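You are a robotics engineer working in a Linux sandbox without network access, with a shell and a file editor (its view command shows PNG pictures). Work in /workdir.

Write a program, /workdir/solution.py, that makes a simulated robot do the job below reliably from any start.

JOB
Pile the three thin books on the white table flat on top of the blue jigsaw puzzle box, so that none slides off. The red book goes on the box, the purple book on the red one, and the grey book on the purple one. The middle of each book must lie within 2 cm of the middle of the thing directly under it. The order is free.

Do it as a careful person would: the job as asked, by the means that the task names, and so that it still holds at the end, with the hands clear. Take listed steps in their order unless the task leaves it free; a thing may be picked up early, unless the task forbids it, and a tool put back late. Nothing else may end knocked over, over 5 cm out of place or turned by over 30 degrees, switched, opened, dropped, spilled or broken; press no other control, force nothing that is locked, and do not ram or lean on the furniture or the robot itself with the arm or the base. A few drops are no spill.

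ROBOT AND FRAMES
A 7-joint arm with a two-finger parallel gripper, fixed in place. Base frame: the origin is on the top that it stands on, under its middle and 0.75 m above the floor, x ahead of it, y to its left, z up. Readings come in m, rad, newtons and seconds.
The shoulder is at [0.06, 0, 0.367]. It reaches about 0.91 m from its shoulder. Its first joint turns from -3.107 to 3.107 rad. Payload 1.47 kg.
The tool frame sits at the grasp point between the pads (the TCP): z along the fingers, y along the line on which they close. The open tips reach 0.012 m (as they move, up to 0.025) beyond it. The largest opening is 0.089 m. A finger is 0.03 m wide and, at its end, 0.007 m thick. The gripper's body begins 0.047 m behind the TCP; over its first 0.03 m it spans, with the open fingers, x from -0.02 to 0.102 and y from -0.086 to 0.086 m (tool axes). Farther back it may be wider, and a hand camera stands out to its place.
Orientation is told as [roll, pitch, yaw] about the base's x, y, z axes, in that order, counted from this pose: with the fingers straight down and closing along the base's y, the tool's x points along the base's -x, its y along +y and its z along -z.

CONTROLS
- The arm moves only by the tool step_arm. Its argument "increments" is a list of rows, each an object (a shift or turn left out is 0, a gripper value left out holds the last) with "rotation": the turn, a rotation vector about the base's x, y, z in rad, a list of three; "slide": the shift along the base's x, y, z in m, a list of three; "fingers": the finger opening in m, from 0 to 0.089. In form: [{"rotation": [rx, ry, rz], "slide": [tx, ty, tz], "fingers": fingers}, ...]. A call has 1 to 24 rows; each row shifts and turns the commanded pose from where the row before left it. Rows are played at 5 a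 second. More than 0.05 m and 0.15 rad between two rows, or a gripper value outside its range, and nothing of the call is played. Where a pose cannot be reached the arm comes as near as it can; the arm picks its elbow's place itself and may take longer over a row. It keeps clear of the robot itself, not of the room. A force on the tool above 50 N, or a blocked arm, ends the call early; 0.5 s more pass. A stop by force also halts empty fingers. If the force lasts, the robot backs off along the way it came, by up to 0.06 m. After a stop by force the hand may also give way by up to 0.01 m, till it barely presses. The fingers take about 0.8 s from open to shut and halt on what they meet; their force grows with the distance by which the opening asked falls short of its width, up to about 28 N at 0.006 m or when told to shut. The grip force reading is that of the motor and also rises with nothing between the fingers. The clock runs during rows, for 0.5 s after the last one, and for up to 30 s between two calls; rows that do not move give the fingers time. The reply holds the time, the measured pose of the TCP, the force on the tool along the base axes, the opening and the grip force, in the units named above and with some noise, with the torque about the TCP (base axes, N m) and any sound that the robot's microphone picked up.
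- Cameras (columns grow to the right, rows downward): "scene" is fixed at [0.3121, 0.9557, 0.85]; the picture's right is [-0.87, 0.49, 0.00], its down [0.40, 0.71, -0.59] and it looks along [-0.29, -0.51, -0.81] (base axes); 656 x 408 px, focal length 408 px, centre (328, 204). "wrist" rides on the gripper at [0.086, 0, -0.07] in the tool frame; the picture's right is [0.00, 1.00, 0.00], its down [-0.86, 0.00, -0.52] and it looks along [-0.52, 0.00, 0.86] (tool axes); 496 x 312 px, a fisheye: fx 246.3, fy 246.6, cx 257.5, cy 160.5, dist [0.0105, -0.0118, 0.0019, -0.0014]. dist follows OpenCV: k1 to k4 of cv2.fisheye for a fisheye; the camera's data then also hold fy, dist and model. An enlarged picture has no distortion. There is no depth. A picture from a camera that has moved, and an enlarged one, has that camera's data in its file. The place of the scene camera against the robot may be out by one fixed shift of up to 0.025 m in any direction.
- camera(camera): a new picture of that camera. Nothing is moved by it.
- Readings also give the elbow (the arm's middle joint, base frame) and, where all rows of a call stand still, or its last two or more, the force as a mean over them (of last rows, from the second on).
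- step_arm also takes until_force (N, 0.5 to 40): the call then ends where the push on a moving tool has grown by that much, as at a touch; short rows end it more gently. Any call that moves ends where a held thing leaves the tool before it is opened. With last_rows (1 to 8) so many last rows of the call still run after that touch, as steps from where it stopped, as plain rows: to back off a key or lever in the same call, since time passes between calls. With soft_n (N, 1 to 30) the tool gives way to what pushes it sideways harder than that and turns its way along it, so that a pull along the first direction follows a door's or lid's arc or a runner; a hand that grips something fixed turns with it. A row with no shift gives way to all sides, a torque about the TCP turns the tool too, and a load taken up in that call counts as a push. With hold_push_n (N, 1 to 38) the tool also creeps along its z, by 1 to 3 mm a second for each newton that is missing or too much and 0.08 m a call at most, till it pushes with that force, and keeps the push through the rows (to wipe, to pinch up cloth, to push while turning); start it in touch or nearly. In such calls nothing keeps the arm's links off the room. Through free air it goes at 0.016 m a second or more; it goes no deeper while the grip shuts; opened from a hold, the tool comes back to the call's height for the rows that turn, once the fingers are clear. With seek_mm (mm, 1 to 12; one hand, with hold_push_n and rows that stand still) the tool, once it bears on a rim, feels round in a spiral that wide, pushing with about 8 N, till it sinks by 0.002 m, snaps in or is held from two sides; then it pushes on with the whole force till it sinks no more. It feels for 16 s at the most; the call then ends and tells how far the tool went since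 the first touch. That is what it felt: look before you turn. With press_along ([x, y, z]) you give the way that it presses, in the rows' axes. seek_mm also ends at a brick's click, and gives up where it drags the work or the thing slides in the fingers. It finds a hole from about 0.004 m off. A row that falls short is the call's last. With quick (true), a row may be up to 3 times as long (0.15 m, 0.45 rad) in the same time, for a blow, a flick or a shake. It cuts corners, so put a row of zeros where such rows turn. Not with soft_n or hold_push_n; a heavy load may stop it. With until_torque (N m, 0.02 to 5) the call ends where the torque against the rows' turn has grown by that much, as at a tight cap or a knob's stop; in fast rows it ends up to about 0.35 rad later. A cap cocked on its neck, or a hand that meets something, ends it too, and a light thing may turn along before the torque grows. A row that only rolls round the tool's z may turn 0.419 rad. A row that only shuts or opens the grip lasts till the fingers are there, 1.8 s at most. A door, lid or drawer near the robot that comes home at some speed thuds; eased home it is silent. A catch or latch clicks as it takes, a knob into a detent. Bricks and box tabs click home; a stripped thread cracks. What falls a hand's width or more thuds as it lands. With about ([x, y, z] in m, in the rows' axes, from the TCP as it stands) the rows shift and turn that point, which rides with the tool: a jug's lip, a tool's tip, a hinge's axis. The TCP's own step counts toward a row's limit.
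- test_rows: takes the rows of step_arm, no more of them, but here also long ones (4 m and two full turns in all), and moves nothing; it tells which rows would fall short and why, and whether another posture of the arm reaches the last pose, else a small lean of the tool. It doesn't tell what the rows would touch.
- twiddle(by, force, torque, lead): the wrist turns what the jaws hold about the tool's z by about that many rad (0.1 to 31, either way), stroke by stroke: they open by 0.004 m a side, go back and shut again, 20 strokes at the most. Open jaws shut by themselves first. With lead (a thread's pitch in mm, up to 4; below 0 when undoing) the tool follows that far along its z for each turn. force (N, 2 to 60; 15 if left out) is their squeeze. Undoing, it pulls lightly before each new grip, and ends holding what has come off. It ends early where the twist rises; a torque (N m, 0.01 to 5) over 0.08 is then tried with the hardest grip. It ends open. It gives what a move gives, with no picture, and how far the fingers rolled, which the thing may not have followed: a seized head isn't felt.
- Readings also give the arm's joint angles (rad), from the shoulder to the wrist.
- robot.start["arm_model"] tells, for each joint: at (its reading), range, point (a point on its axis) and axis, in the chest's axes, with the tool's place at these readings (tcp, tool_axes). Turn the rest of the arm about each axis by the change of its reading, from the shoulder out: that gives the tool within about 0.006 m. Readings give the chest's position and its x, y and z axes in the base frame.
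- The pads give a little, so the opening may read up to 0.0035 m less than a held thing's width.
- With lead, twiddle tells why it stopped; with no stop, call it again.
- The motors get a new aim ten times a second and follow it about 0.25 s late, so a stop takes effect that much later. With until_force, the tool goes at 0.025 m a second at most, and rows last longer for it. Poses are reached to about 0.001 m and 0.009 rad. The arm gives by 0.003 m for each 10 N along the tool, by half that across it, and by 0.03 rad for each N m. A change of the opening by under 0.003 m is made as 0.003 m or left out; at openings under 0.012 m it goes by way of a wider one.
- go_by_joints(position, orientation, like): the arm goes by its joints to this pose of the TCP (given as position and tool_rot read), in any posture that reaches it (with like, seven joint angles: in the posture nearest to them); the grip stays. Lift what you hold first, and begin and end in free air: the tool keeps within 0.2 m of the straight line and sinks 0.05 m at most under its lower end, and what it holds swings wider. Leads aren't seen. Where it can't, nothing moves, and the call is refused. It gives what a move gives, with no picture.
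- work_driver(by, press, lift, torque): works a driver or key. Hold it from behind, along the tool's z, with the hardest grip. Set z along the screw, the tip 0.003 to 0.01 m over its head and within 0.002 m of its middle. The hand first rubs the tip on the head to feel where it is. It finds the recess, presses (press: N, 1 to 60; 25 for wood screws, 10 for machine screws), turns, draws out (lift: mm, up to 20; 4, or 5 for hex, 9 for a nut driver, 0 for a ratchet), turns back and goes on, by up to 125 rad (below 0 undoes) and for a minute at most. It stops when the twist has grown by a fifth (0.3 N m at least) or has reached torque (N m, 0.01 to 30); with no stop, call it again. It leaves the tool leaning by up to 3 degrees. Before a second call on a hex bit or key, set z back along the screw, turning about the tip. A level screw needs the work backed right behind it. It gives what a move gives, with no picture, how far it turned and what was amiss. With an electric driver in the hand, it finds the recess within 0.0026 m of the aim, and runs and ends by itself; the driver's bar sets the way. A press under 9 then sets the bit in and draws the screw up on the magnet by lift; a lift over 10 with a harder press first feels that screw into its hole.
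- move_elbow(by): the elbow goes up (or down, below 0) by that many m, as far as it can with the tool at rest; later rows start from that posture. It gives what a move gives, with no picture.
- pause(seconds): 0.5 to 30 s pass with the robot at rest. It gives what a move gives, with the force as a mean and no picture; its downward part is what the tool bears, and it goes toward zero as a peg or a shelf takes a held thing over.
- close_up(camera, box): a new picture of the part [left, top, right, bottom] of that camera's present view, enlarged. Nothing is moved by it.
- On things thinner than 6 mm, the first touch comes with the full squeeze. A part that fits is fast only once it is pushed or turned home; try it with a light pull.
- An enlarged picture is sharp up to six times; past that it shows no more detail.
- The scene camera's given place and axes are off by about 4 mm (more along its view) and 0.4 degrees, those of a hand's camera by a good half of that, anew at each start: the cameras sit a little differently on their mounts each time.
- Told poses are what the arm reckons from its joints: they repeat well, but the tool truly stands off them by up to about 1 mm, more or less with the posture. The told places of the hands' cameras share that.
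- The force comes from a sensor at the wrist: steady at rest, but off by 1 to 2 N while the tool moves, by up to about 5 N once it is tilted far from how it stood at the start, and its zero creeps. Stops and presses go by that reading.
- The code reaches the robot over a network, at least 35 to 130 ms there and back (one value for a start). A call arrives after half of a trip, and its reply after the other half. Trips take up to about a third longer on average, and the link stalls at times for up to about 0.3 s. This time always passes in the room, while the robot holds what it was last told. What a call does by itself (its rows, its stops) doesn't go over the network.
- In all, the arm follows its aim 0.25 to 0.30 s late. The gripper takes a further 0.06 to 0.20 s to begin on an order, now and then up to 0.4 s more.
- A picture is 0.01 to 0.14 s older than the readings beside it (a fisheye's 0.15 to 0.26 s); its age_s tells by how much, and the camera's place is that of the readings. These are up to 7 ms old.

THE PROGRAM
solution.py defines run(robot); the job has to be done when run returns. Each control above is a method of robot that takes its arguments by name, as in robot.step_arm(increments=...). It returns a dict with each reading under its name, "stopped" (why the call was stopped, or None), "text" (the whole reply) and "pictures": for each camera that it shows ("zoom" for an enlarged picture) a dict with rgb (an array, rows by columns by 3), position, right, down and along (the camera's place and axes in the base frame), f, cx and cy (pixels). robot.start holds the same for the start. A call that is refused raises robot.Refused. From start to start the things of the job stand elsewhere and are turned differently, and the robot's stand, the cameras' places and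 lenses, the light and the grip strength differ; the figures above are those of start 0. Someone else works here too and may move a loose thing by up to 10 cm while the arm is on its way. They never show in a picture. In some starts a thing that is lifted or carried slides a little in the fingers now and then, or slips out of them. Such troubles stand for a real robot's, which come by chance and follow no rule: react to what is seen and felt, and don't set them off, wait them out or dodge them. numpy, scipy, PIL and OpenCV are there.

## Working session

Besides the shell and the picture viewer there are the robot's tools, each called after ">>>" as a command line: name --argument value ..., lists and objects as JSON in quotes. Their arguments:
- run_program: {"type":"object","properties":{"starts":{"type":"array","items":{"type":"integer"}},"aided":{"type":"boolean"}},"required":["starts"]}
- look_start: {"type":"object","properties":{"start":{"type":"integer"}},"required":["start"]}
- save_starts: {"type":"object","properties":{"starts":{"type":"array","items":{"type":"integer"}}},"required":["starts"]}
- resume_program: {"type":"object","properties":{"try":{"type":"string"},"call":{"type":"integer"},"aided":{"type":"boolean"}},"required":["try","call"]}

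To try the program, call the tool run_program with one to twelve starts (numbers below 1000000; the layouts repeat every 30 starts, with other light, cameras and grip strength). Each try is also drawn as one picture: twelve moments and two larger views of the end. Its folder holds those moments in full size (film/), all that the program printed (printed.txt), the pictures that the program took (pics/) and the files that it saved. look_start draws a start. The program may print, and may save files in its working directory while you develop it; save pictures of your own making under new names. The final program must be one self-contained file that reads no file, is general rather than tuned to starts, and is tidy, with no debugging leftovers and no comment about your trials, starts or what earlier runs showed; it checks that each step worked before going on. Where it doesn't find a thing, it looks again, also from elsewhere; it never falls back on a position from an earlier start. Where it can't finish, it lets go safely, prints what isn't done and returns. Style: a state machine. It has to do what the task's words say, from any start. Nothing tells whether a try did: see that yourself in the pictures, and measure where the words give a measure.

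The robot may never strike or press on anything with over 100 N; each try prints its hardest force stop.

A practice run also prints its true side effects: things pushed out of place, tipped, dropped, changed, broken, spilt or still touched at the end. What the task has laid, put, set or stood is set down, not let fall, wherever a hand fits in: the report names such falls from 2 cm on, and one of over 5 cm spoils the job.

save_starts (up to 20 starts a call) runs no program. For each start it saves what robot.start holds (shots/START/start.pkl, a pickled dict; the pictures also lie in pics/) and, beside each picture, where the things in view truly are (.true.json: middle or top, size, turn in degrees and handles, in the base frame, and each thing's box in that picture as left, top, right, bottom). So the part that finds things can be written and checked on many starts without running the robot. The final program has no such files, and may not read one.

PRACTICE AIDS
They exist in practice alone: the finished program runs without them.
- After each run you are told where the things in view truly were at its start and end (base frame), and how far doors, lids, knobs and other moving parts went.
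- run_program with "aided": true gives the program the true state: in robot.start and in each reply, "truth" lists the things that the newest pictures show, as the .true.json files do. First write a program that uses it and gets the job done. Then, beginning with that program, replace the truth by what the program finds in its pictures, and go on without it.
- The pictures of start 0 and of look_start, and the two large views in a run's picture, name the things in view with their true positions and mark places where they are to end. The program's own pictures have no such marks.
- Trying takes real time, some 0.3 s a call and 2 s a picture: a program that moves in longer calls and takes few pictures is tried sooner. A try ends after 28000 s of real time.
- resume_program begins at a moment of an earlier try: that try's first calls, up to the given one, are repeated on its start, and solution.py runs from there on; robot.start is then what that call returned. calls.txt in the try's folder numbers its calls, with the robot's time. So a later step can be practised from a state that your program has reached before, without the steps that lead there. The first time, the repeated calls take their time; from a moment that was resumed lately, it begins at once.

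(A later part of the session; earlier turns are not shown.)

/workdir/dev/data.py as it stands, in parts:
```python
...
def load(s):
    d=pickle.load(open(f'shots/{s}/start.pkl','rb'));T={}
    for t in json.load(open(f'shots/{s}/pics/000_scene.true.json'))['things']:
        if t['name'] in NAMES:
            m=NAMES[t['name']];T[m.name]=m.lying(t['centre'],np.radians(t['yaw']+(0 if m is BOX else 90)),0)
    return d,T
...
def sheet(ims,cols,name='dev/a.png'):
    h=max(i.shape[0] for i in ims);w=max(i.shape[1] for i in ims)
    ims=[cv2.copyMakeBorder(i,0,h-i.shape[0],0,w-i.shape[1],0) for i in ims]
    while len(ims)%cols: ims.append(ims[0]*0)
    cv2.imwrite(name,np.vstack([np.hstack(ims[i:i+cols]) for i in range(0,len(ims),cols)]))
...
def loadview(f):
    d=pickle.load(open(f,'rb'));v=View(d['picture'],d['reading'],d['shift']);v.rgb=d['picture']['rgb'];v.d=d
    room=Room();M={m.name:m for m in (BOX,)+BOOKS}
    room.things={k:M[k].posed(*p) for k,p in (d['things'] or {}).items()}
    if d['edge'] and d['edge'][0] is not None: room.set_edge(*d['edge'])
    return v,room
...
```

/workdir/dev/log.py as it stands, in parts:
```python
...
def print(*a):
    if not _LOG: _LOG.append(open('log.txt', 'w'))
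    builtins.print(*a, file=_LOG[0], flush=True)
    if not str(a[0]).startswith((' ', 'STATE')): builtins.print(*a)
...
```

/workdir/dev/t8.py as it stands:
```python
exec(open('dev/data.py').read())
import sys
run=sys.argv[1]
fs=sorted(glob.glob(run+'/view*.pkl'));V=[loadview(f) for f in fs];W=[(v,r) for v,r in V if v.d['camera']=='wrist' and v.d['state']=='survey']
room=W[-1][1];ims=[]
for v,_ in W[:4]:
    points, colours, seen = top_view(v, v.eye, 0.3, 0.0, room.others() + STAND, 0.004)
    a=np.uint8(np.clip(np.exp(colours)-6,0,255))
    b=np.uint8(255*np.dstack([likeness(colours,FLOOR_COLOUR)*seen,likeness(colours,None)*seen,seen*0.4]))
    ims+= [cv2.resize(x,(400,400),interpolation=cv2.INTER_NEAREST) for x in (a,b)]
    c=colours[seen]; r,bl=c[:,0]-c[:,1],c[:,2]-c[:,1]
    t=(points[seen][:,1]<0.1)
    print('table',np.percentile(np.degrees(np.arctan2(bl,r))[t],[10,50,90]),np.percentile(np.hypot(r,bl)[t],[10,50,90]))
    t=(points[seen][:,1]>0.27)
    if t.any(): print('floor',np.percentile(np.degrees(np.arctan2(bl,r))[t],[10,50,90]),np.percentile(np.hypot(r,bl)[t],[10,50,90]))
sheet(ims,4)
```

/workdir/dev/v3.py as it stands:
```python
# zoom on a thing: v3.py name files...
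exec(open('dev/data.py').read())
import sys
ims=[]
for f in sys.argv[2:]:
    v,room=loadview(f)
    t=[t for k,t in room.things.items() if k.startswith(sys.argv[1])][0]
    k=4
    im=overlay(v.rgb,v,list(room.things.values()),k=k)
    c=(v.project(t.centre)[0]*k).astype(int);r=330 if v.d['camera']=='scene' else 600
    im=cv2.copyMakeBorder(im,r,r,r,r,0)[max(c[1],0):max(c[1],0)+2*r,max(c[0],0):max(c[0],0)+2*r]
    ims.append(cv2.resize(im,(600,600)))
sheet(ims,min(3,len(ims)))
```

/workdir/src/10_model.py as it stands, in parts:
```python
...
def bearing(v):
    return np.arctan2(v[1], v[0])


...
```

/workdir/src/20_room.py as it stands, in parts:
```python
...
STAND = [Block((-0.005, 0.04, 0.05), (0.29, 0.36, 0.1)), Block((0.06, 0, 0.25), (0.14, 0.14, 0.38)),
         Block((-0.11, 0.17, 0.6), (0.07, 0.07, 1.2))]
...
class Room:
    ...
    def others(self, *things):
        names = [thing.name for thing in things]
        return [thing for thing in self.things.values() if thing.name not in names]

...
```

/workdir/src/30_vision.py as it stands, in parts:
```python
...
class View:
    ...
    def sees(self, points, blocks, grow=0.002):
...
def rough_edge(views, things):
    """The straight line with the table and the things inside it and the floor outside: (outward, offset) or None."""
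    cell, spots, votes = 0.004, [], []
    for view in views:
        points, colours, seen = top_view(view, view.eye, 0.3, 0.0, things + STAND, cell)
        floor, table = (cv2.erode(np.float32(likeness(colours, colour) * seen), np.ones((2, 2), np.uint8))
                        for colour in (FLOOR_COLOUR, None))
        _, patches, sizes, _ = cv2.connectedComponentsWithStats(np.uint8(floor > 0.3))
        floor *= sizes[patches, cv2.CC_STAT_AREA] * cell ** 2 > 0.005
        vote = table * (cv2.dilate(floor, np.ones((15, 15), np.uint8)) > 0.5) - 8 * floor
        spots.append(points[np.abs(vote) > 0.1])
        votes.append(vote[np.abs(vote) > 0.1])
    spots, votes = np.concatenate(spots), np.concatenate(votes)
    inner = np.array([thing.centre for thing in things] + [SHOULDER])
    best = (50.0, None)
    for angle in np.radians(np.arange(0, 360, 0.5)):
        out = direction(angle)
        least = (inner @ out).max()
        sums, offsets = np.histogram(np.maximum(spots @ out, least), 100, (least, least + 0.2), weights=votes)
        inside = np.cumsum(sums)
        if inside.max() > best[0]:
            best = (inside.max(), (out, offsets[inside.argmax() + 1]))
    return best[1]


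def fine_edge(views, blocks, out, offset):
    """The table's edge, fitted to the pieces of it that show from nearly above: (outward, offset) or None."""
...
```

View /workdir/dev/a.png

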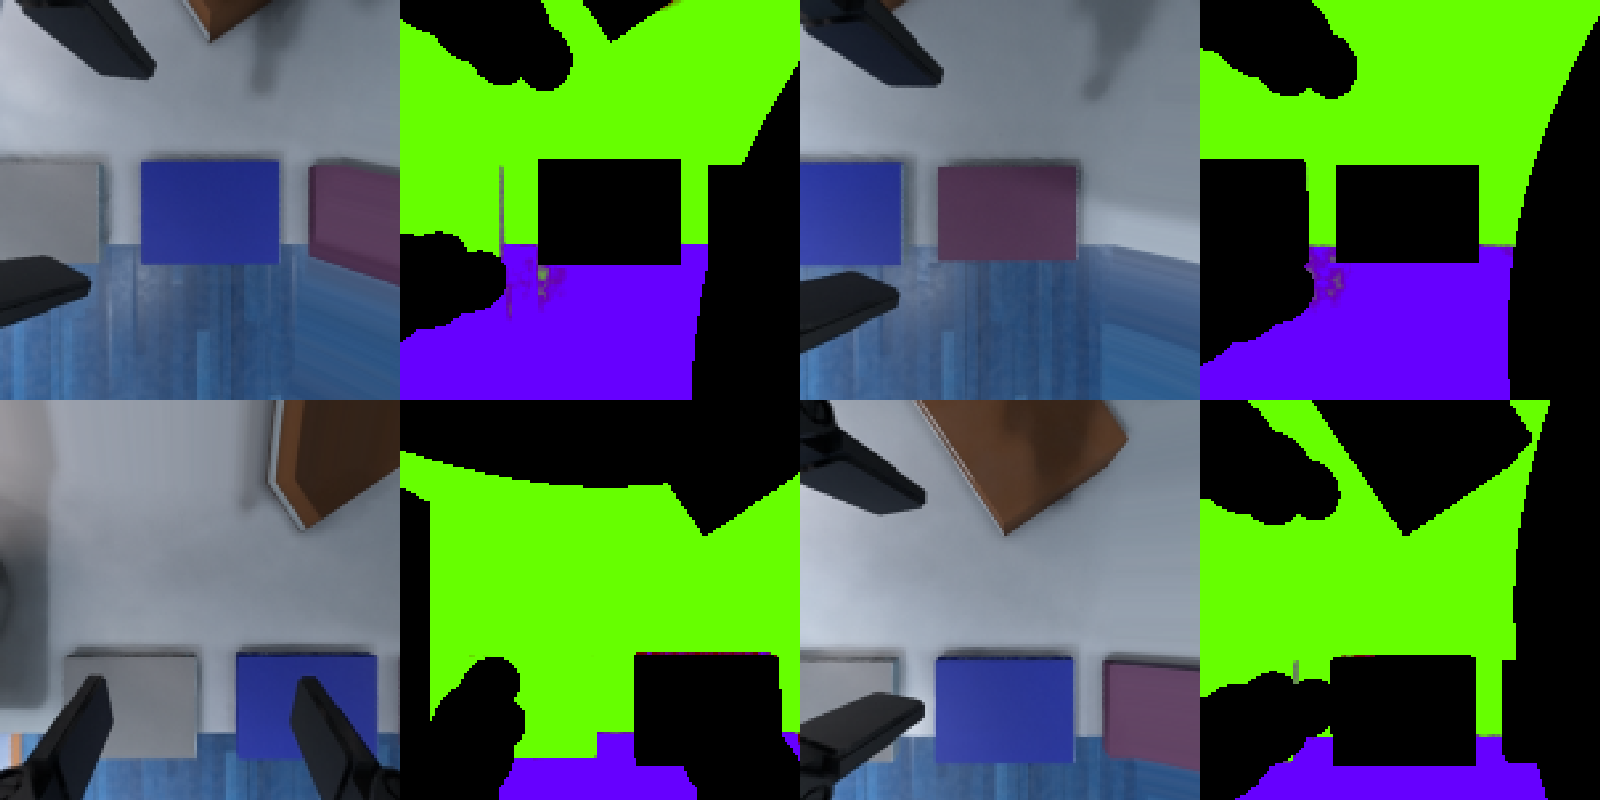

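```bash
cd /workdir && cat src/*.py dev/log.py | diff - runs/013_start4/solution.py && echo same; sed -n 1,60p runs/013_start4/log.txt | cut -c1-200
```

```text
same
STATE survey 0
      picture 1 scene [('red', [0.55, 0.16, 0.012], 90), ('jig', [0.553, -0.26, 0.03], 0), ('pur', [0.8, 0.16, 0.012], 90), ('gre', [0.295, 0.16, 0.011], 90)]
        refine red span 0.025 -> [0.539 0.145 0.012] -0.3 score 0.94 moved 2
      5.2 go_by_joints {'dq': 0.01} p[0.4856, 0.129, 0.2671] r[0.002, 0.367, -2.85] F[0.4, 0.5, 0.3] M[-0.06, 0.06, -0.06] w0.0888 g0 q[0.3, -0.2, -0.01, 2.58, -0.01, 0.39, 0.01] 
      6.3 pause {} p[0.4855, 0.1289, 0.2671] r[0.002, 0.367, -2.849] F[0.2, 0.5, 0.1] M[-0.06, 0.03, -0.07] w0.0888 g0 q[0.3, -0.2, -0.01, 2.58, -0.01, 0.39, 0.01] 
      picture 2 wrist [('red', [0.55, 0.16, 0.012], 90), ('jig', [0.553, -0.26, 0.03], 0), ('pur', [0.8, 0.16, 0.012], 90), ('gre', [0.295, 0.16, 0.011], 90)]
        refine red span 0.025 -> [0.552 0.163 0.012] -0.2 score 0.94 moved 23
      picture 3 scene [('red', [0.55, 0.16, 0.012], 90), ('jig', [0.553, -0.26, 0.03], 0), ('pur', [0.8, 0.16, 0.012], 90), ('gre', [0.295, 0.16, 0.011], 90)]
        refine pur span 0.025 -> [0.793 0.143 0.012] -0.3 score 0.94 moved 3
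      9.6 go_by_joints {'dq': 0.05} p[0.6213, 0.14, 0.2858] r[0.011, 0.363, -2.887] F[-0.1, 0.3, -0.1] M[-0.03, -0.01, -0.06] w0.0888 g0 q[0.27, 0.18, -0.03, 2.07, -0.0, 0.52, -0.0] 
     11.0 go_by_joints {'dq': 0.03} p[0.7387, 0.1324, 0.2668] r[-0.001, 0.363, -2.948] F[0.2, 0.2, 0.0] M[-0.04, 0.04, -0.04] w0.0888 g0 q[0.17, 0.56, 0.03, 1.57, -0.02, 0.65, 0.01] 
     12.1 pause {} p[0.7386, 0.1324, 0.2666] r[-0.001, 0.365, -2.948] F[0.3, 0.2, 0.0] M[-0.04, 0.04, -0.04] w0.0888 g0 q[0.17, 0.56, 0.03, 1.57, -0.02, 0.64, 0.01] 
      picture 4 wrist [('red', [0.55, 0.16, 0.012], 90), ('jig', [0.553, -0.26, 0.03], 0), ('pur', [0.8, 0.16, 0.012], 90), ('gre', [0.295, 0.16, 0.011], 90)]
        refine pur span 0.025 -> [0.802 0.163 0.012] -0.0 score 0.90 moved 22
      picture 5 scene [('red', [0.55, 0.16, 0.012], 90), ('jig', [0.553, -0.26, 0.03], 0), ('pur', [0.8, 0.16, 0.012], 90), ('gre', [0.295, 0.16, 0.011], 90)]
     16.8 go_by_joints {'dq': 0.03} p[0.3981, 0.0584, 0.2441] r[0.0, 0.367, 1.579] F[-0.1, -0.3, -0.2] M[0.02, -0.02, 0.02] w0.0888 g0 q[0.39, -0.21, -0.02, 2.52, -0.42, 1.0, 2.19] 
     17.9 pause {} p[0.3976, 0.0581, 0.2436] r[0.002, 0.367, 1.581] F[0.0, -0.3, -0.2] M[0.02, 0.0, 0.01] w0.0888 g0 q[0.39, -0.21, -0.02, 2.52, -0.42, 1.0, 2.18] 
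      picture 6 wrist [('red', [0.55, 0.16, 0.012], 90), ('jig', [0.553, -0.26, 0.03], 0), ('pur', [0.8, 0.16, 0.012], 90), ('gre', [0.295, 0.16, 0.011], 90)]
     21.6 go_by_joints {'dq': 0.03} p[0.4924, 0.0026, 0.2437] r[-0.003, 0.368, -3.135] F[0.2, 0.2, -0.2] M[-0.01, 0.02, -0.05] w0.0888 g0 q[0.04, -0.19, -0.03, 2.65, -0.0, 0.31, 0.0] 
     22.7 pause {} p[0.4924, 0.0026, 0.2438] r[-0.003, 0.368, -3.137] F[0.3, 0.1, -0.1] M[-0.01, 0.03, -0.05] w0.0888 g0 q[0.04, -0.19, -0.03, 2.65, -0.0, 0.31, 0.0] 
      picture 7 wrist [('red', [0.55, 0.16, 0.012], 90), ('jig', [0.553, -0.26, 0.03], 0), ('pur', [0.8, 0.16, 0.012], 90), ('gre', [0.295, 0.16, 0.011], 90)]
        refine jig span 0.025 -> [ 0.555 -0.255  0.03 ] 55.8 score 0.87 moved 8
        refine jig span 0.025 -> [ 0.611 -0.245  0.03 ] -34.2 score 0.39 moved 11
        refine jig span 0.025 -> [ 0.542 -0.2    0.03 ] -34.2 score 0.31 moved 3
        refine jig span 0.025 -> [ 0.499 -0.264  0.03 ] -35.2 score 0.33 moved 4
        refine jig span 0.025 -> [ 0.629 -0.161  0.03 ] 38.8 score 0.00 moved 40
     25.7 go_by_joints {'dq': 0.03} p[0.5062, -0.2277, 0.3035] r[0.002, 0.367, 2.667] F[-0.2, -0.1, -0.3] M[0.02, -0.05, -0.02] w0.0888 g0 q[-0.45, -0.09, -0.02, 2.34, -0.01, 0.52, 0.01] 
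     26.8 pause {} p[0.5062, -0.2278, 0.3036] r[0.002, 0.367, 2.667] F[-0.1, -0.1, -0.4] M[0.01, -0.03, -0.03] w0.0888 g0 q[-0.45, -0.09, -0.02, 2.34, -0.01, 0.52, 0.01] 
      picture 8 wrist [('red', [0.55, 0.16, 0.012], 90), ('jig', [0.553, -0.26, 0.03], 0), ('pur', [0.8, 0.16, 0.012], 90), ('gre', [0.295, 0.16, 0.011], 90)]
        refine jig span 0.025 -> [ 0.557 -0.259  0.03 ] 55.7 score 0.95 moved 4
     29.9 go_by_joints {'dq': 0.02} p[0.6232, 0.1471, 0.255] r[-0.002, 0.365, -2.883] F[0.2, 0.4, -0.2] M[-0.05, 0.03, -0.05] w0.0888 g0 q[0.24, 0.24, 0.02, 2.09, -0.0, 0.44, -0.0] 
     31.0 pause {} p[0.6233, 0.147, 0.255] r[-0.002, 0.365, -2.883] F[0.3, 0.3, -0.2] M[-0.04, 0.04, -0.05] w0.0888 g0 q[0.24, 0.24, 0.02, 2.09, -0.0, 0.44, 0.0] 
      picture 9 wrist [('red', [0.55, 0.16, 0.012], 90), ('jig', [0.553, -0.26, 0.03], 0), ('pur', [0.8, 0.16, 0.012], 90), ('gre', [0.295, 0.16, 0.011], 90)]
  END survey cpu 5.8 red[0.552 0.163 0.012] -0 err[ 2  3 -1] pur[0.802 0.163 0.012] -0 err[ 2  3 -1] jig[ 0.557 -0.259  0.03 ] 56 err[4 1 0]
survey: the table's edge is not to be seen
STATE recover 0
  END recover cpu 0.0 red[0.552 0.163 0.012] -0 err[ 2  3 -1] pur[0.802 0.163 0.012] -0 err[ 2  3 -1] jig[ 0.557 -0.259  0.03 ] 56 err[4 1 0]
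STATE survey 0
     34.9 go_by_joints {'dq': 0.02} p[0.6621, 0.1097, 0.2556] r[0.004, 0.365, -1.84] F[0.5, 0.3, -0.1] M[-0.04, 0.07, 0.03] w0.0888 g0 q[0.02, 0.46, 0.07, 1.7, 0.4, 0.9, -1.46] 
     36.0 pause {} p[0.6621, 0.1096, 0.2557] r[0.004, 0.365, -1.84] F[0.6, 0.4, -0.1] M[-0.05, 0.09, 0.03] w0.0888 g0 q[0.02, 0.46, 0.07, 1.7, 0.4, 0.9, -1.46] 
      picture 10 wrist [('red', [0.55, 0.16, 0.012], 90), ('jig', [0.553, -0.26, 0.03], 0), ('pur', [0.8, 0.16, 0.012], 90), ('gre', [0.295, 0.16, 0.011], 90)]
  END survey cpu 0.4 red[0.552 0.163 0.012] -0 err[ 2  3 -1] pur[0.802 0.163 0.012] -0 err[ 2  3 -1] jig[ 0.557 -0.259  0.03 ] 56 err[4 1 0]
survey: the table's edge is not to be seen
STATE recover 0
  END recover cpu 0.0 red[0.552 0.163 0.012] -0 err[ 2  3 -1] pur[0.802 0.163 0.012] -0 err[ 2  3 -1] jig[ 0.557 -0.259  0.03 ] 56 err[4 1 0]
STATE survey 0
     40.7 go_by_joints {'dq': 0.04} p[0.6377, 0.2021, 0.2554] r[0.0, 0.363, 2.354] F[-0.1, 0.0, -0.5] M[-0.03, -0.01, -0.04] w0.0888 g0 q[0.44, 0.46, -0.0, 1.69, -0.43, 0.91, 1.48] 
     41.8 pause {} p[0.6377, 0.202, 0.2553] r[0.0, 0.361, 2.354] F[-0.2, 0.0, -0.3] M[-0.01, -0.02, -0.03] w0.0888 g0 q[0.44, 0.46, -0.0, 1.69, -0.43, 0.91, 1.48] 
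      picture 11 wrist [('red', [0.55, 0.16, 0.012], 90), ('jig', [0.553, -0.26, 0.03], 0), ('pur', [0.8, 0.16, 0.012], 90), ('gre', [0.295, 0.16, 0.011], 90)]
  END survey cpu 0.5 red[0.552 0.163 0.012] -0 err[ 2  3 -1] pur[0.802 0.163 0.012] -0 err[ 2  3 -1] jig[ 0.557 -0.259  0.03 ] 56 err[4 1 0]
survey: the table's edge is not to be seen
STATE recover 0
  END recover cpu 0.0 red[0.552 0.163 0.012] -0 err[ 2  3 -1] pur[0.802 0.163 0.012] -0 err[ 2  3 -1] jig[ 0.557 -0.259  0.03 ] 56 err[4 1 0]
STATE survey 0
     45.0 go_by_joints {'dq': 0.03} p[0.6234, 0.1485, 0.2556] r[0.004, 0.366, -2.883] F[0.2, 0.3, -0.1] M[-0.04, 0.03, -0.07] w0.0888 g0 q[0.23, 0.24, 0.03, 2.09, -0.02, 0.44, 0.02] 
     46.1 pause {} p[0.6234, 0.1487, 0.2556] r[0.003, 0.365, -2.885] F[0.2, 0.6, -0.2] M[-0.07, 0.03, -0.07] w0.0888 g0 q[0.23, 0.24, 0.03, 2.09, -0.02, 0.44, 0.02] 
      picture 12 wrist [('red', [0.55, 0.16, 0.012], 90), ('jig', [0.553, -0.26, 0.03], 0), ('pur', [0.8, 0.16, 0.012], 90), ('gre', [0.295, 0.16, 0.011], 90)]
  END survey cpu 0.5 red[0.552 0.163 0.012] -0 err[ 2  3 -1] pur[0.802 0.163 0.012] -0 err[ 2  3 -1] jig[ 0.557 -0.259  0.03 ] 56 err[4 1 0]
survey: the table's edge is not to be seen
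STATE recover 0
```

```bash
cd /workdir && export OMP_NUM_THREADS=1 && sed -i 's/W\[:4\]/W[3:7]/; s/a=np.uint8(np.clip(np.exp(colours)-6,0,255))/a=np.uint8(np.clip(np.exp(colours)-6,0,255))[...,::-1]/' dev/t8.py && python3 dev/t8.py runs/013_start4
```

```text
table [-42.732 -37.596 -31.304] [0.081 0.099 0.118]
floor [-53.312 -49.498 -45.314] [0.494 0.591 0.688]
table [-49.634 -42.451 -33.814] [0.085 0.108 0.144]
table [-46.881 -42.252 -35.475] [0.094 0.11  0.125]
floor [-52.492 -47.796 -40.327] [0.392 0.55  0.651]
table [-46.347 -41.718 -37.203] [0.097 0.107 0.121]
floor [-51.315 -45.256 -38.455] [0.312 0.471 0.594]
```

View /workdir/dev/a.png

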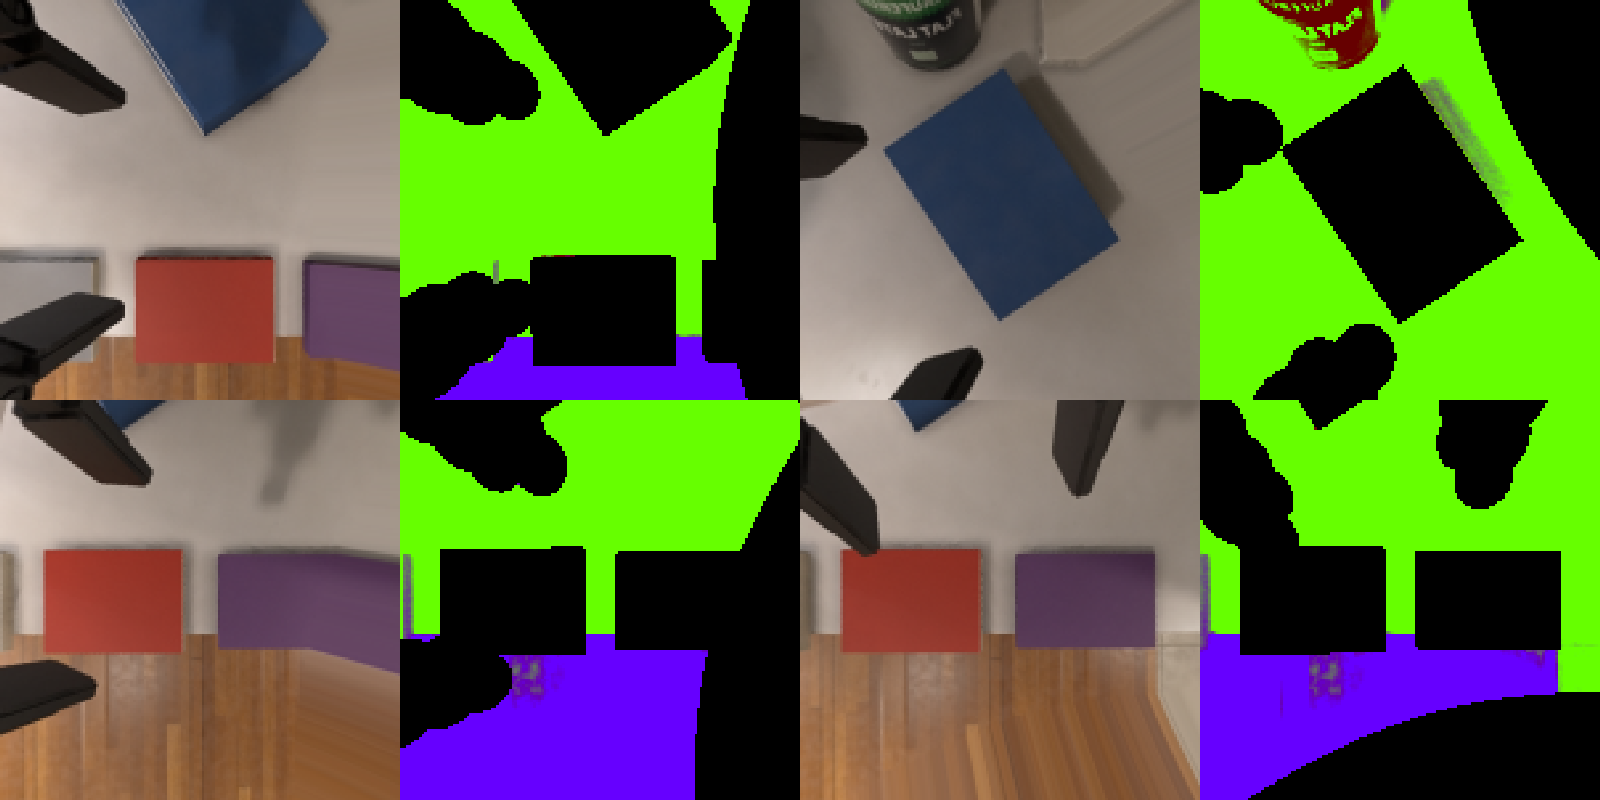

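```bash
cd /workdir && export OMP_NUM_THREADS=1 && python3 - <<'EOF'
import re
p='src/30_vision.py';s=open(p).read()
s=s.replace("""    best = (50.0, None)
    for angle in np.radians(np.arange(0, 360, 0.5)):""","""    lines = []
    for angle in np.radians(np.arange(0, 360, 0.5)):""")
s=s.replace("""        if inside.max() > best[0]:
            best = (inside.max(), (out, offsets[inside.argmax() + 1]))
    return best[1]
""","""        lines.append((inside.max(), out, offsets[inside.argmax() + 1]))
    _, out, offset = max(lines, key=lambda line: line[0])
    floor_area = (votes[spots @ out > offset] < 0).sum() * cell ** 2
    return (out, offset) if floor_area > 0.02 else None
""")
open(p,'w').write(s)
EOF
cat > dev/t5.py <<'EOF'
exec(open('dev/data.py').read())
import sys,time
for run in sys.argv[1:]:
    fs=sorted(glob.glob(run+'/view*.pkl'))[:30];V=[loadview(f) for f in fs];W=[(v,r) for v,r in V if v.d['camera']=='wrist' and v.d['state']=='survey']
    if len(W)<3: continue
    room=[r for v,r in V if v.d['state']=='survey'][-1];W=[v for v,_ in W];t0=time.time()
    col=[t for t in room.others() if t.colour]
    e=rough_edge(W[:3],col);e2=rough_edge(W[:6],col);t1=time.time();f=e and fine_edge(W,room.others()+STAND,*e)
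    print(run,len(W),[x and '%.2f %.4f'%(np.degrees(bearing(x[0])),x[1]) for x in (e,e2,f)],'%.1f %.1f'%(t1-t0,time.time()-t1))
EOF
python3 dev/t5.py runs/011_* runs/013_*; grep -v '^    [ 0-9][ 0-9][0-9]\.' runs/013_start12/log.txt | awk '/STATE carry 1/{n++} n>=1&&n<=2' | cut -c1-220 | head -70
```

```text
runs/011_start2 4 ['-45.00 0.2124', '-45.00 0.2124', '-44.86 0.2109'] 0.5 0.0
runs/011_start3 4 ['-44.50 0.2617', '-45.00 0.2596', '-44.73 0.2618'] 0.5 0.0
runs/011_start4 20 ['91.00 0.1993', '91.00 0.1993', '89.83 0.2147'] 0.5 0.1
runs/011_start5 4 ['1.00 0.3144', '0.50 0.3106', '0.40 0.3106'] 0.5 0.0
runs/011_start6 4 ['-44.50 0.2661', '-45.00 0.2611', '-44.82 0.2612'] 0.5 0.0
runs/011_start8 4 ['-44.00 0.2686', '-45.00 0.2602', '-44.52 0.2652'] 0.5 0.0
runs/013_start10 4 ['-46.00 0.2541', '-45.50 0.2558', '-45.03 0.2597'] 0.5 0.0
runs/013_start12 4 ['-45.00 0.2606', '-45.00 0.2606', '-45.06 0.2582'] 0.5 0.0
runs/013_start13 4 ['-45.50 0.2588', '-45.00 0.2631', '-45.01 0.2599'] 0.4 0.0
runs/013_start2 4 ['-45.00 0.2129', '-45.50 0.2067', '-44.86 0.2109'] 0.5 0.0
runs/013_start3 4 ['-44.50 0.2637', '-45.00 0.2596', '-44.79 0.2614'] 0.5 0.0
runs/013_start4 20 ['90.50 0.2041', '90.50 0.2041', '89.90 0.2135'] 0.5 0.1
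runs/013_start8 4 ['-44.00 0.2686', '-45.00 0.2622', '-44.46 0.2652'] 0.5 0.0
runs/013_start9 4 ['-44.50 0.2615', '-45.00 0.2612', '-45.16 0.2571'] 0.5 0.0
STATE carry 1
      picture 37 scene [('red', [0.22, 0.366, 0.071], 90), ('jig', [0.213, 0.366, 0.03], 0), ('pur', [0.292, 0.398, 0.125], 90), ('gre', [0.647, 0.35, 0.011], 90)]
        refine gre span 0.006 -> [0.647 0.349 0.011] 44.8 score 0.91 moved 1
  END carry cpu 0.3 red[0.219 0.366 0.072] 35 err[-1  0  1] pur[0.292 0.397 0.125] 113 err[ 0 -1  0] jig[0.213 0.366 0.03 ] -54 err[0 0 0] gre[0.647 0.35  0.011] 45 err[0 0 0]
carry: something has been moved
STATE recover 1
  END recover cpu 0.0 red[0.219 0.366 0.072] 35 err[-1  0  1] pur[0.292 0.397 0.125] 113 err[ 0 -1  0] jig[0.213 0.366 0.03 ] -54 err[0 0 0] gre[0.647 0.35  0.011] 45 err[0 0 0]
STATE put_back 1
  END put_back cpu 0.0 red[0.219 0.366 0.072] 35 err[-1  0  1] pur[ 0.303 -0.021  0.012] 53 err[  11 -419 -114] jig[0.213 0.366 0.03 ] -54 err[0 0 0] gre[0.647 0.35  0.011] 45 err[0 0 0]
STATE recover 1
  END recover cpu 0.0 red[0.219 0.366 0.072] 35 err[-1  0  1] pur[ 0.303 -0.021  0.012] 53 err[  11 -419 -114] jig[0.213 0.366 0.03 ] -54 err[0 0 0] gre[0.647 0.35  0.011] 45 err[0 0 0]
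STATE review 1
      picture 38 scene [('red', [0.22, 0.366, 0.071], 90), ('jig', [0.213, 0.366, 0.03], 0), ('pur', [0.303, -0.02, 0.012], 90), ('gre', [0.647, 0.35, 0.011], 90)]
        refine gre span 0.006 -> [0.646 0.348 0.011] 44.5 score 0.91 moved 2
      picture 39 wrist [('red', [0.22, 0.366, 0.071], 90), ('jig', [0.213, 0.366, 0.03], 0), ('pur', [0.303, -0.02, 0.012], 90), ('gre', [0.647, 0.35, 0.011], 90)]
        refine red span 0.025 -> [0.217 0.365 0.072] 34.9 score 0.93 moved 2
        refine jig span 0.006 -> [0.211 0.366 0.03 ] -54.3 score 0.91 moved 2
      picture 40 scene [('red', [0.22, 0.366, 0.071], 90), ('jig', [0.213, 0.366, 0.03], 0), ('pur', [0.303, -0.02, 0.012], 90), ('gre', [0.647, 0.35, 0.011], 90)]
  END review cpu 0.4 red[0.217 0.365 0.072] 35 err[-3 -1  1] pur[ 0.303 -0.021  0.012] 53 err[ 0 -1 -1] jig[0.211 0.366 0.03 ] -54 err[-2  0  0] gre[0.647 0.35  0.011] 45 err[0 0 0]
STATE locate 1
      picture 41 wrist [('red', [0.22, 0.366, 0.071], 90), ('jig', [0.213, 0.366, 0.03], 0), ('pur', [0.303, -0.02, 0.012], 90), ('gre', [0.647, 0.35, 0.011], 90)]
        refine pur span 0.025 -> [ 0.303 -0.018  0.012] 53.6 score 0.93 moved 3
      picture 42 scene [('red', [0.22, 0.366, 0.071], 90), ('jig', [0.213, 0.366, 0.03], 0), ('pur', [0.303, -0.02, 0.012], 90), ('gre', [0.647, 0.35, 0.011], 90)]
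        refine gre span 0.006 -> [0.647 0.349 0.011] 44.4 score 0.92 moved 1
  END locate cpu 0.3 red[0.217 0.365 0.072] 35 err[-3 -1  1] pur[ 0.303 -0.018  0.012] 54 err[ 0  2 -1] jig[0.211 0.366 0.03 ] -54 err[-2  0  0] gre[0.647 0.35  0.011] 45 err[0 0 0]
STATE plan 1
  END plan cpu 2.5 red[0.217 0.365 0.072] 35 err[-3 -1  1] pur[ 0.303 -0.018  0.012] 54 err[ 0  2 -1] jig[0.211 0.366 0.03 ] -54 err[-2  0  0] gre[0.647 0.35  0.011] 45 err[0 0 0]
STATE grasp 1
      picture 43 scene [('red', [0.22, 0.366, 0.071], 90), ('jig', [0.213, 0.366, 0.03], 0), ('pur', [0.303, -0.02, 0.012], 90), ('gre', [0.647, 0.35, 0.011], 90)]
        refine gre span 0.006 -> [0.646 0.348 0.011] 44.5 score 0.90 moved 2
  END grasp cpu 0.2 red[0.217 0.365 0.072] 35 err[-3 -1  1] pur[ 0.303 -0.018  0.011] 54 err[ 0  2 -1] jig[0.211 0.366 0.03 ] -54 err[-2  0  0] gre[0.647 0.35  0.011] 45 err[0 0 0]
STATE lift 1
  END lift cpu 0.0 red[0.217 0.365 0.072] 35 err[-3 -1  1] pur[ 0.303 -0.018  0.026] 54 err[ 0  2 14] jig[0.211 0.366 0.03 ] -54 err[-2  0  0] gre[0.647 0.35  0.011] 45 err[0 0 0]
STATE carry 1
      picture 44 scene [('red', [0.22, 0.366, 0.071], 90), ('jig', [0.213, 0.366, 0.03], 0), ('pur', [0.285, 0.393, 0.125], 90), ('gre', [0.647, 0.35, 0.011], 90)]
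        refine gre span 0.006 -> [0.647 0.349 0.011] 44.8 score 0.91 moved 1
  END carry cpu 0.2 red[0.217 0.365 0.072] 35 err[-3 -1  1] pur[0.287 0.395 0.126] 113 err[2 2 1] jig[0.211 0.366 0.03 ] -54 err[-2  0  0] gre[0.647 0.35  0.011] 45 err[0 0 0]
carry: something has been moved
STATE recover 1
  END recover cpu 0.0 red[0.217 0.365 0.072] 35 err[-3 -1  1] pur[0.287 0.395 0.126] 113 err[2 2 1] jig[0.211 0.366 0.03 ] -54 err[-2  0  0] gre[0.647 0.35  0.011] 45 err[0 0 0]
STATE put_back 1
  END put_back cpu 0.0 red[0.217 0.365 0.072] 35 err[-3 -1  1] pur[ 0.303 -0.018  0.012] 54 err[  18 -411 -114] jig[0.211 0.366 0.03 ] -54 err[-2  0  0] gre[0.647 0.35  0.011] 45 err[0 0 0]
STATE recover 1
  END recover cpu 0.0 red[0.217 0.365 0.072] 35 err[-3 -1  1] pur[ 0.303 -0.018  0.012] 54 err[  18 -411 -114] jig[0.211 0.366 0.03 ] -54 err[-2  0  0] gre[0.647 0.35  0.011] 45 err[0 0 0]
STATE review 1
      picture 45 scene [('red', [0.22, 0.366, 0.071], 90), ('jig', [0.213, 0.366, 0.03], 0), ('pur', [0.294, -0.01, 0.012], 90), ('gre', [0.647, 0.35, 0.011], 90)]
        refine pur span 0.006 -> [ 0.305 -0.021  0.012] 54.4 score 0.00 moved 3
        refine pur span 0.025 -> [ 0.291 -0.008  0.012] 54.2 score 0.91 moved 2
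        refine pur span 0.025 -> [ 0.232 -0.093  0.012] 55.3 score 0.00 moved 17
        refine pur span 0.025 -> [ 0.232 -0.093  0.012] 54.9 score 0.00 moved 19
        refine gre span 0.006 -> [0.646 0.348 0.011] 44.5 score 0.90 moved 2
      picture 46 wrist [('red', [0.22, 0.366, 0.071], 90), ('jig', [0.213, 0.366, 0.03], 0), ('pur', [0.294, -0.01, 0.012], 90), ('gre', [0.647, 0.35, 0.011], 90)]
        refine red span 0.025 -> [0.217 0.365 0.072] 34.6 score 0.93 moved 0
        refine jig span 0.006 -> [0.211 0.366 0.03 ] -54.3 score 0.83 moved 0
      picture 47 scene [('red', [0.22, 0.366, 0.071], 90), ('jig', [0.213, 0.366, 0.03], 0), ('pur', [0.294, -0.01, 0.012], 90), ('gre', [0.647, 0.35, 0.011], 90)]
  END review cpu 0.7 red[0.217 0.365 0.072] 35 err[-3 -1  1] pur[ 0.291 -0.008  0.012] 54 err[-3  2 -1] jig[0.211 0.366 0.03 ] -54 err[-2  0  0] gre[0.647 0.35  0.011] 45 err[0 0 0]
STATE locate 1
      picture 48 wrist [('red', [0.22, 0.366, 0.071], 90), ('jig', [0.213, 0.366, 0.03], 0), ('pur', [0.294, -0.01, 0.012], 90), ('gre', [0.647, 0.35, 0.011], 90)]
        refine pur span 0.025 -> [ 0.293 -0.008  0.012] 54.4 score 0.93 moved 2
      picture 49 scene [('red', [0.22, 0.366, 0.071], 90), ('jig', [0.213, 0.366, 0.03], 0), ('pur', [0.294, -0.01, 0.012], 90), ('gre', [0.647, 0.35, 0.011], 90)]
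        refine gre span 0.006 -> [0.647 0.349 0.011] 44.4 score 0.94 moved 1
  END locate cpu 0.3 red[0.217 0.365 0.072] 35 err[-3 -1  1] pur[ 0.293 -0.008  0.012] 54 err[-1  2 -1] jig[0.211 0.366 0.03 ] -54 err[-2  0  0] gre[0.647 0.35  0.011] 45 err[0 0 0]
STATE plan 1
  END plan cpu 2.5 red[0.217 0.365 0.072] 35 err[-3 -1  1] pur[ 0.293 -0.008  0.012] 54 err[-1  2 -1] jig[0.211 0.366 0.03 ] -54 err[-2  0  0] gre[0.647 0.35  0.011] 45 err[0 0 0]
STATE slide 1
      picture 50 scene [('red', [0.22, 0.366, 0.071], 90), ('jig', [0.213, 0.366, 0.03], 0), ('pur', [0.294, -0.01, 0.011], 90), ('gre', [0.647, 0.35, 0.011], 90)]
        refine gre span 0.006 -> [0.647 0.349 0.011] 44.4 score 0.92 moved 1
      picture 51 wrist [('red', [0.22, 0.366, 0.071], 90), ('jig', [0.213, 0.366, 0.03], 0), ('pur', [0.294, -0.01, 0.011], 90), ('gre', [0.647, 0.35, 0.011], 90)]
  END slide cpu 0.1 red[0.217 0.365 0.072] 35 err[-3 -1  1] pur[ 0.305 -0.02   0.012] 54 err[ 11 -10   1] jig[0.211 0.366 0.03 ] -54 err[-2  0  0] gre[0.647 0.35  0.011] 45 err[0 0 0]
STATE locate 1
```

```bash
cd /workdir && export OMP_NUM_THREADS=1 && python3 dev/v3.py red runs/013_start12/view0{36,37,40,44}.pkl && cat dev/b2.py
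```

```text
# stray area on saved scene views, unmoved and moved
exec(open('dev/data.py').read())
import sys,os
rng=np.random.default_rng(0);rows=[];mv=[]
for run in sys.argv[1:]:
    for f in sorted(glob.glob(run+'/view*.pkl')):
        v,room=loadview(f);d=v.d
        if d['camera']!='scene' or not np.any(d['shift']): continue
        if any(np.linalg.norm(room.things[k].centre-t['centre'])>.018 for k,t in d['truth'].items()): continue
        held=[t for t in room.others() if t.bottom>.01 and room.under(t) is None]
        for t in room.others(*held):
            if t.colour: rows.append((1e4*stray_area(t,v,room.others(t)+STAND),t.name[:3],f,d['state']))
        box=room.things[BOX.name]
        if d['state'] in('carry','lay','grasp'):
            for dist in (.03,.05,.08):
                r=copy.copy(room);r.things=dict(room.things);r.move(box,box.moved(dist*direction(rng.uniform(0,7))));b=r.things[BOX.name]
                mv.append((d['state'],dist,1e4*sum(stray_area(t,v,r.others(t)+STAND) for t in [b]+r.riders(b) if t.colour)))
rows.sort(reverse=True);print(len(rows),np.percentile([r[0] for r in rows],[50,90,97]))
for r in rows[:12]: print('%.1f %s %s %s'%r)
for s in ('grasp','carry','lay'):
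    for dist in (.03,.05,.08): print(s,dist,np.percentile([m[2] for m in mv if m[:2]==(s,dist)],[0,5,20,50]))
```

View /workdir/dev/a.png

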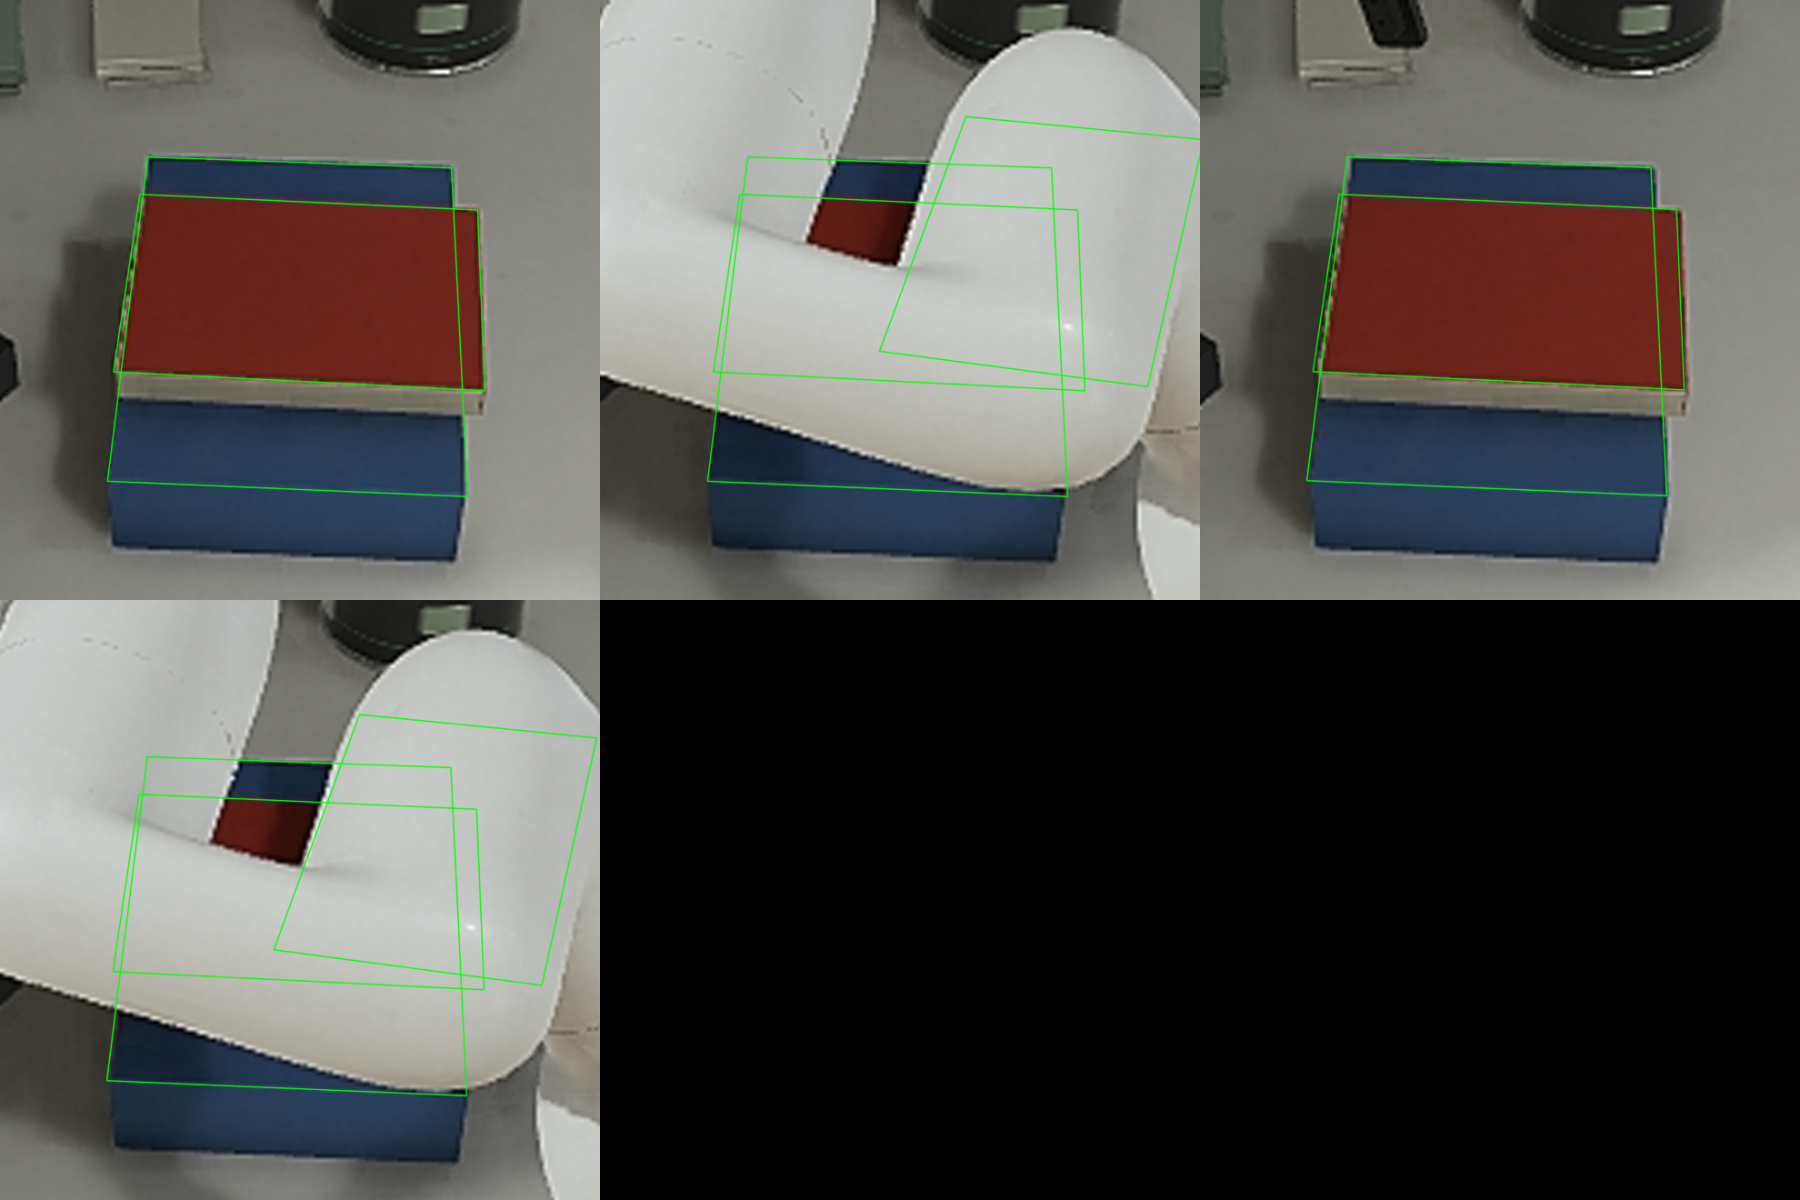

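```bash
cd /workdir && export OMP_NUM_THREADS=1 && cat > dev/v4.py <<'EOF'
# robot mask overlay on scene views
exec(open('dev/data.py').read())
import sys
ims=[]
for f in sys.argv[1:]:
    v,room=loadview(f);k=1.5
    im=cv2.resize(np.ascontiguousarray(v.rgb[:,:,::-1]),None,fx=k,fy=k,interpolation=cv2.INTER_CUBIC)
    h,w=im.shape[:2];x,y=np.meshgrid(np.arange(w),np.arange(h))
    d=np.stack([((x+.5)/k-.5-v.middle[0])/v.focal[0],((y+.5)/k-.5-v.middle[1])/v.focal[1],np.ones((h,w))],-1)@v.axes.T
    P=v.eye+d*((0.0-v.eye[2])/np.minimum(d[...,2:],-.05))
    m=np.uint8(~v.sees(P,STAND,0.002))
    cs,_=cv2.findContours(m,cv2.RETR_LIST,cv2.CHAIN_APPROX_NONE);cv2.drawContours(im,cs,-1,(0,255,0),1)
    ims.append(im)
sheet(ims,2)
EOF
python3 - <<'EOF'
import glob,pickle
for r in ['013_start12','013_start2','013_start9','011_start5']:
    print(r,[ (f[-7:-4]) for f in sorted(glob.glob(f'runs/{r}/view*.pkl'))[:70] if (lambda d:d['camera']=='scene' and d['state'] in('carry','grasp'))(pickle.load(open(f,'rb')))])
EOF
```

```text
013_start12 ['023', '024', '036', '037', '043', '044', '054', '055', '061', '062']
013_start2 ['023', '024', '036', '037', '049', '050']
013_start9 ['017', '018', '030', '031', '043', '044']
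011_start5 ['017', '018', '033', '034', '046', '047']
```

```bash
cd /workdir && export OMP_NUM_THREADS=1 && python3 dev/v4.py runs/013_start12/view0{36,37}.pkl runs/013_start9/view018.pkl runs/011_start5/view0{17,18}.pkl runs/013_start2/view024.pkl
```

```text
(no output)
```

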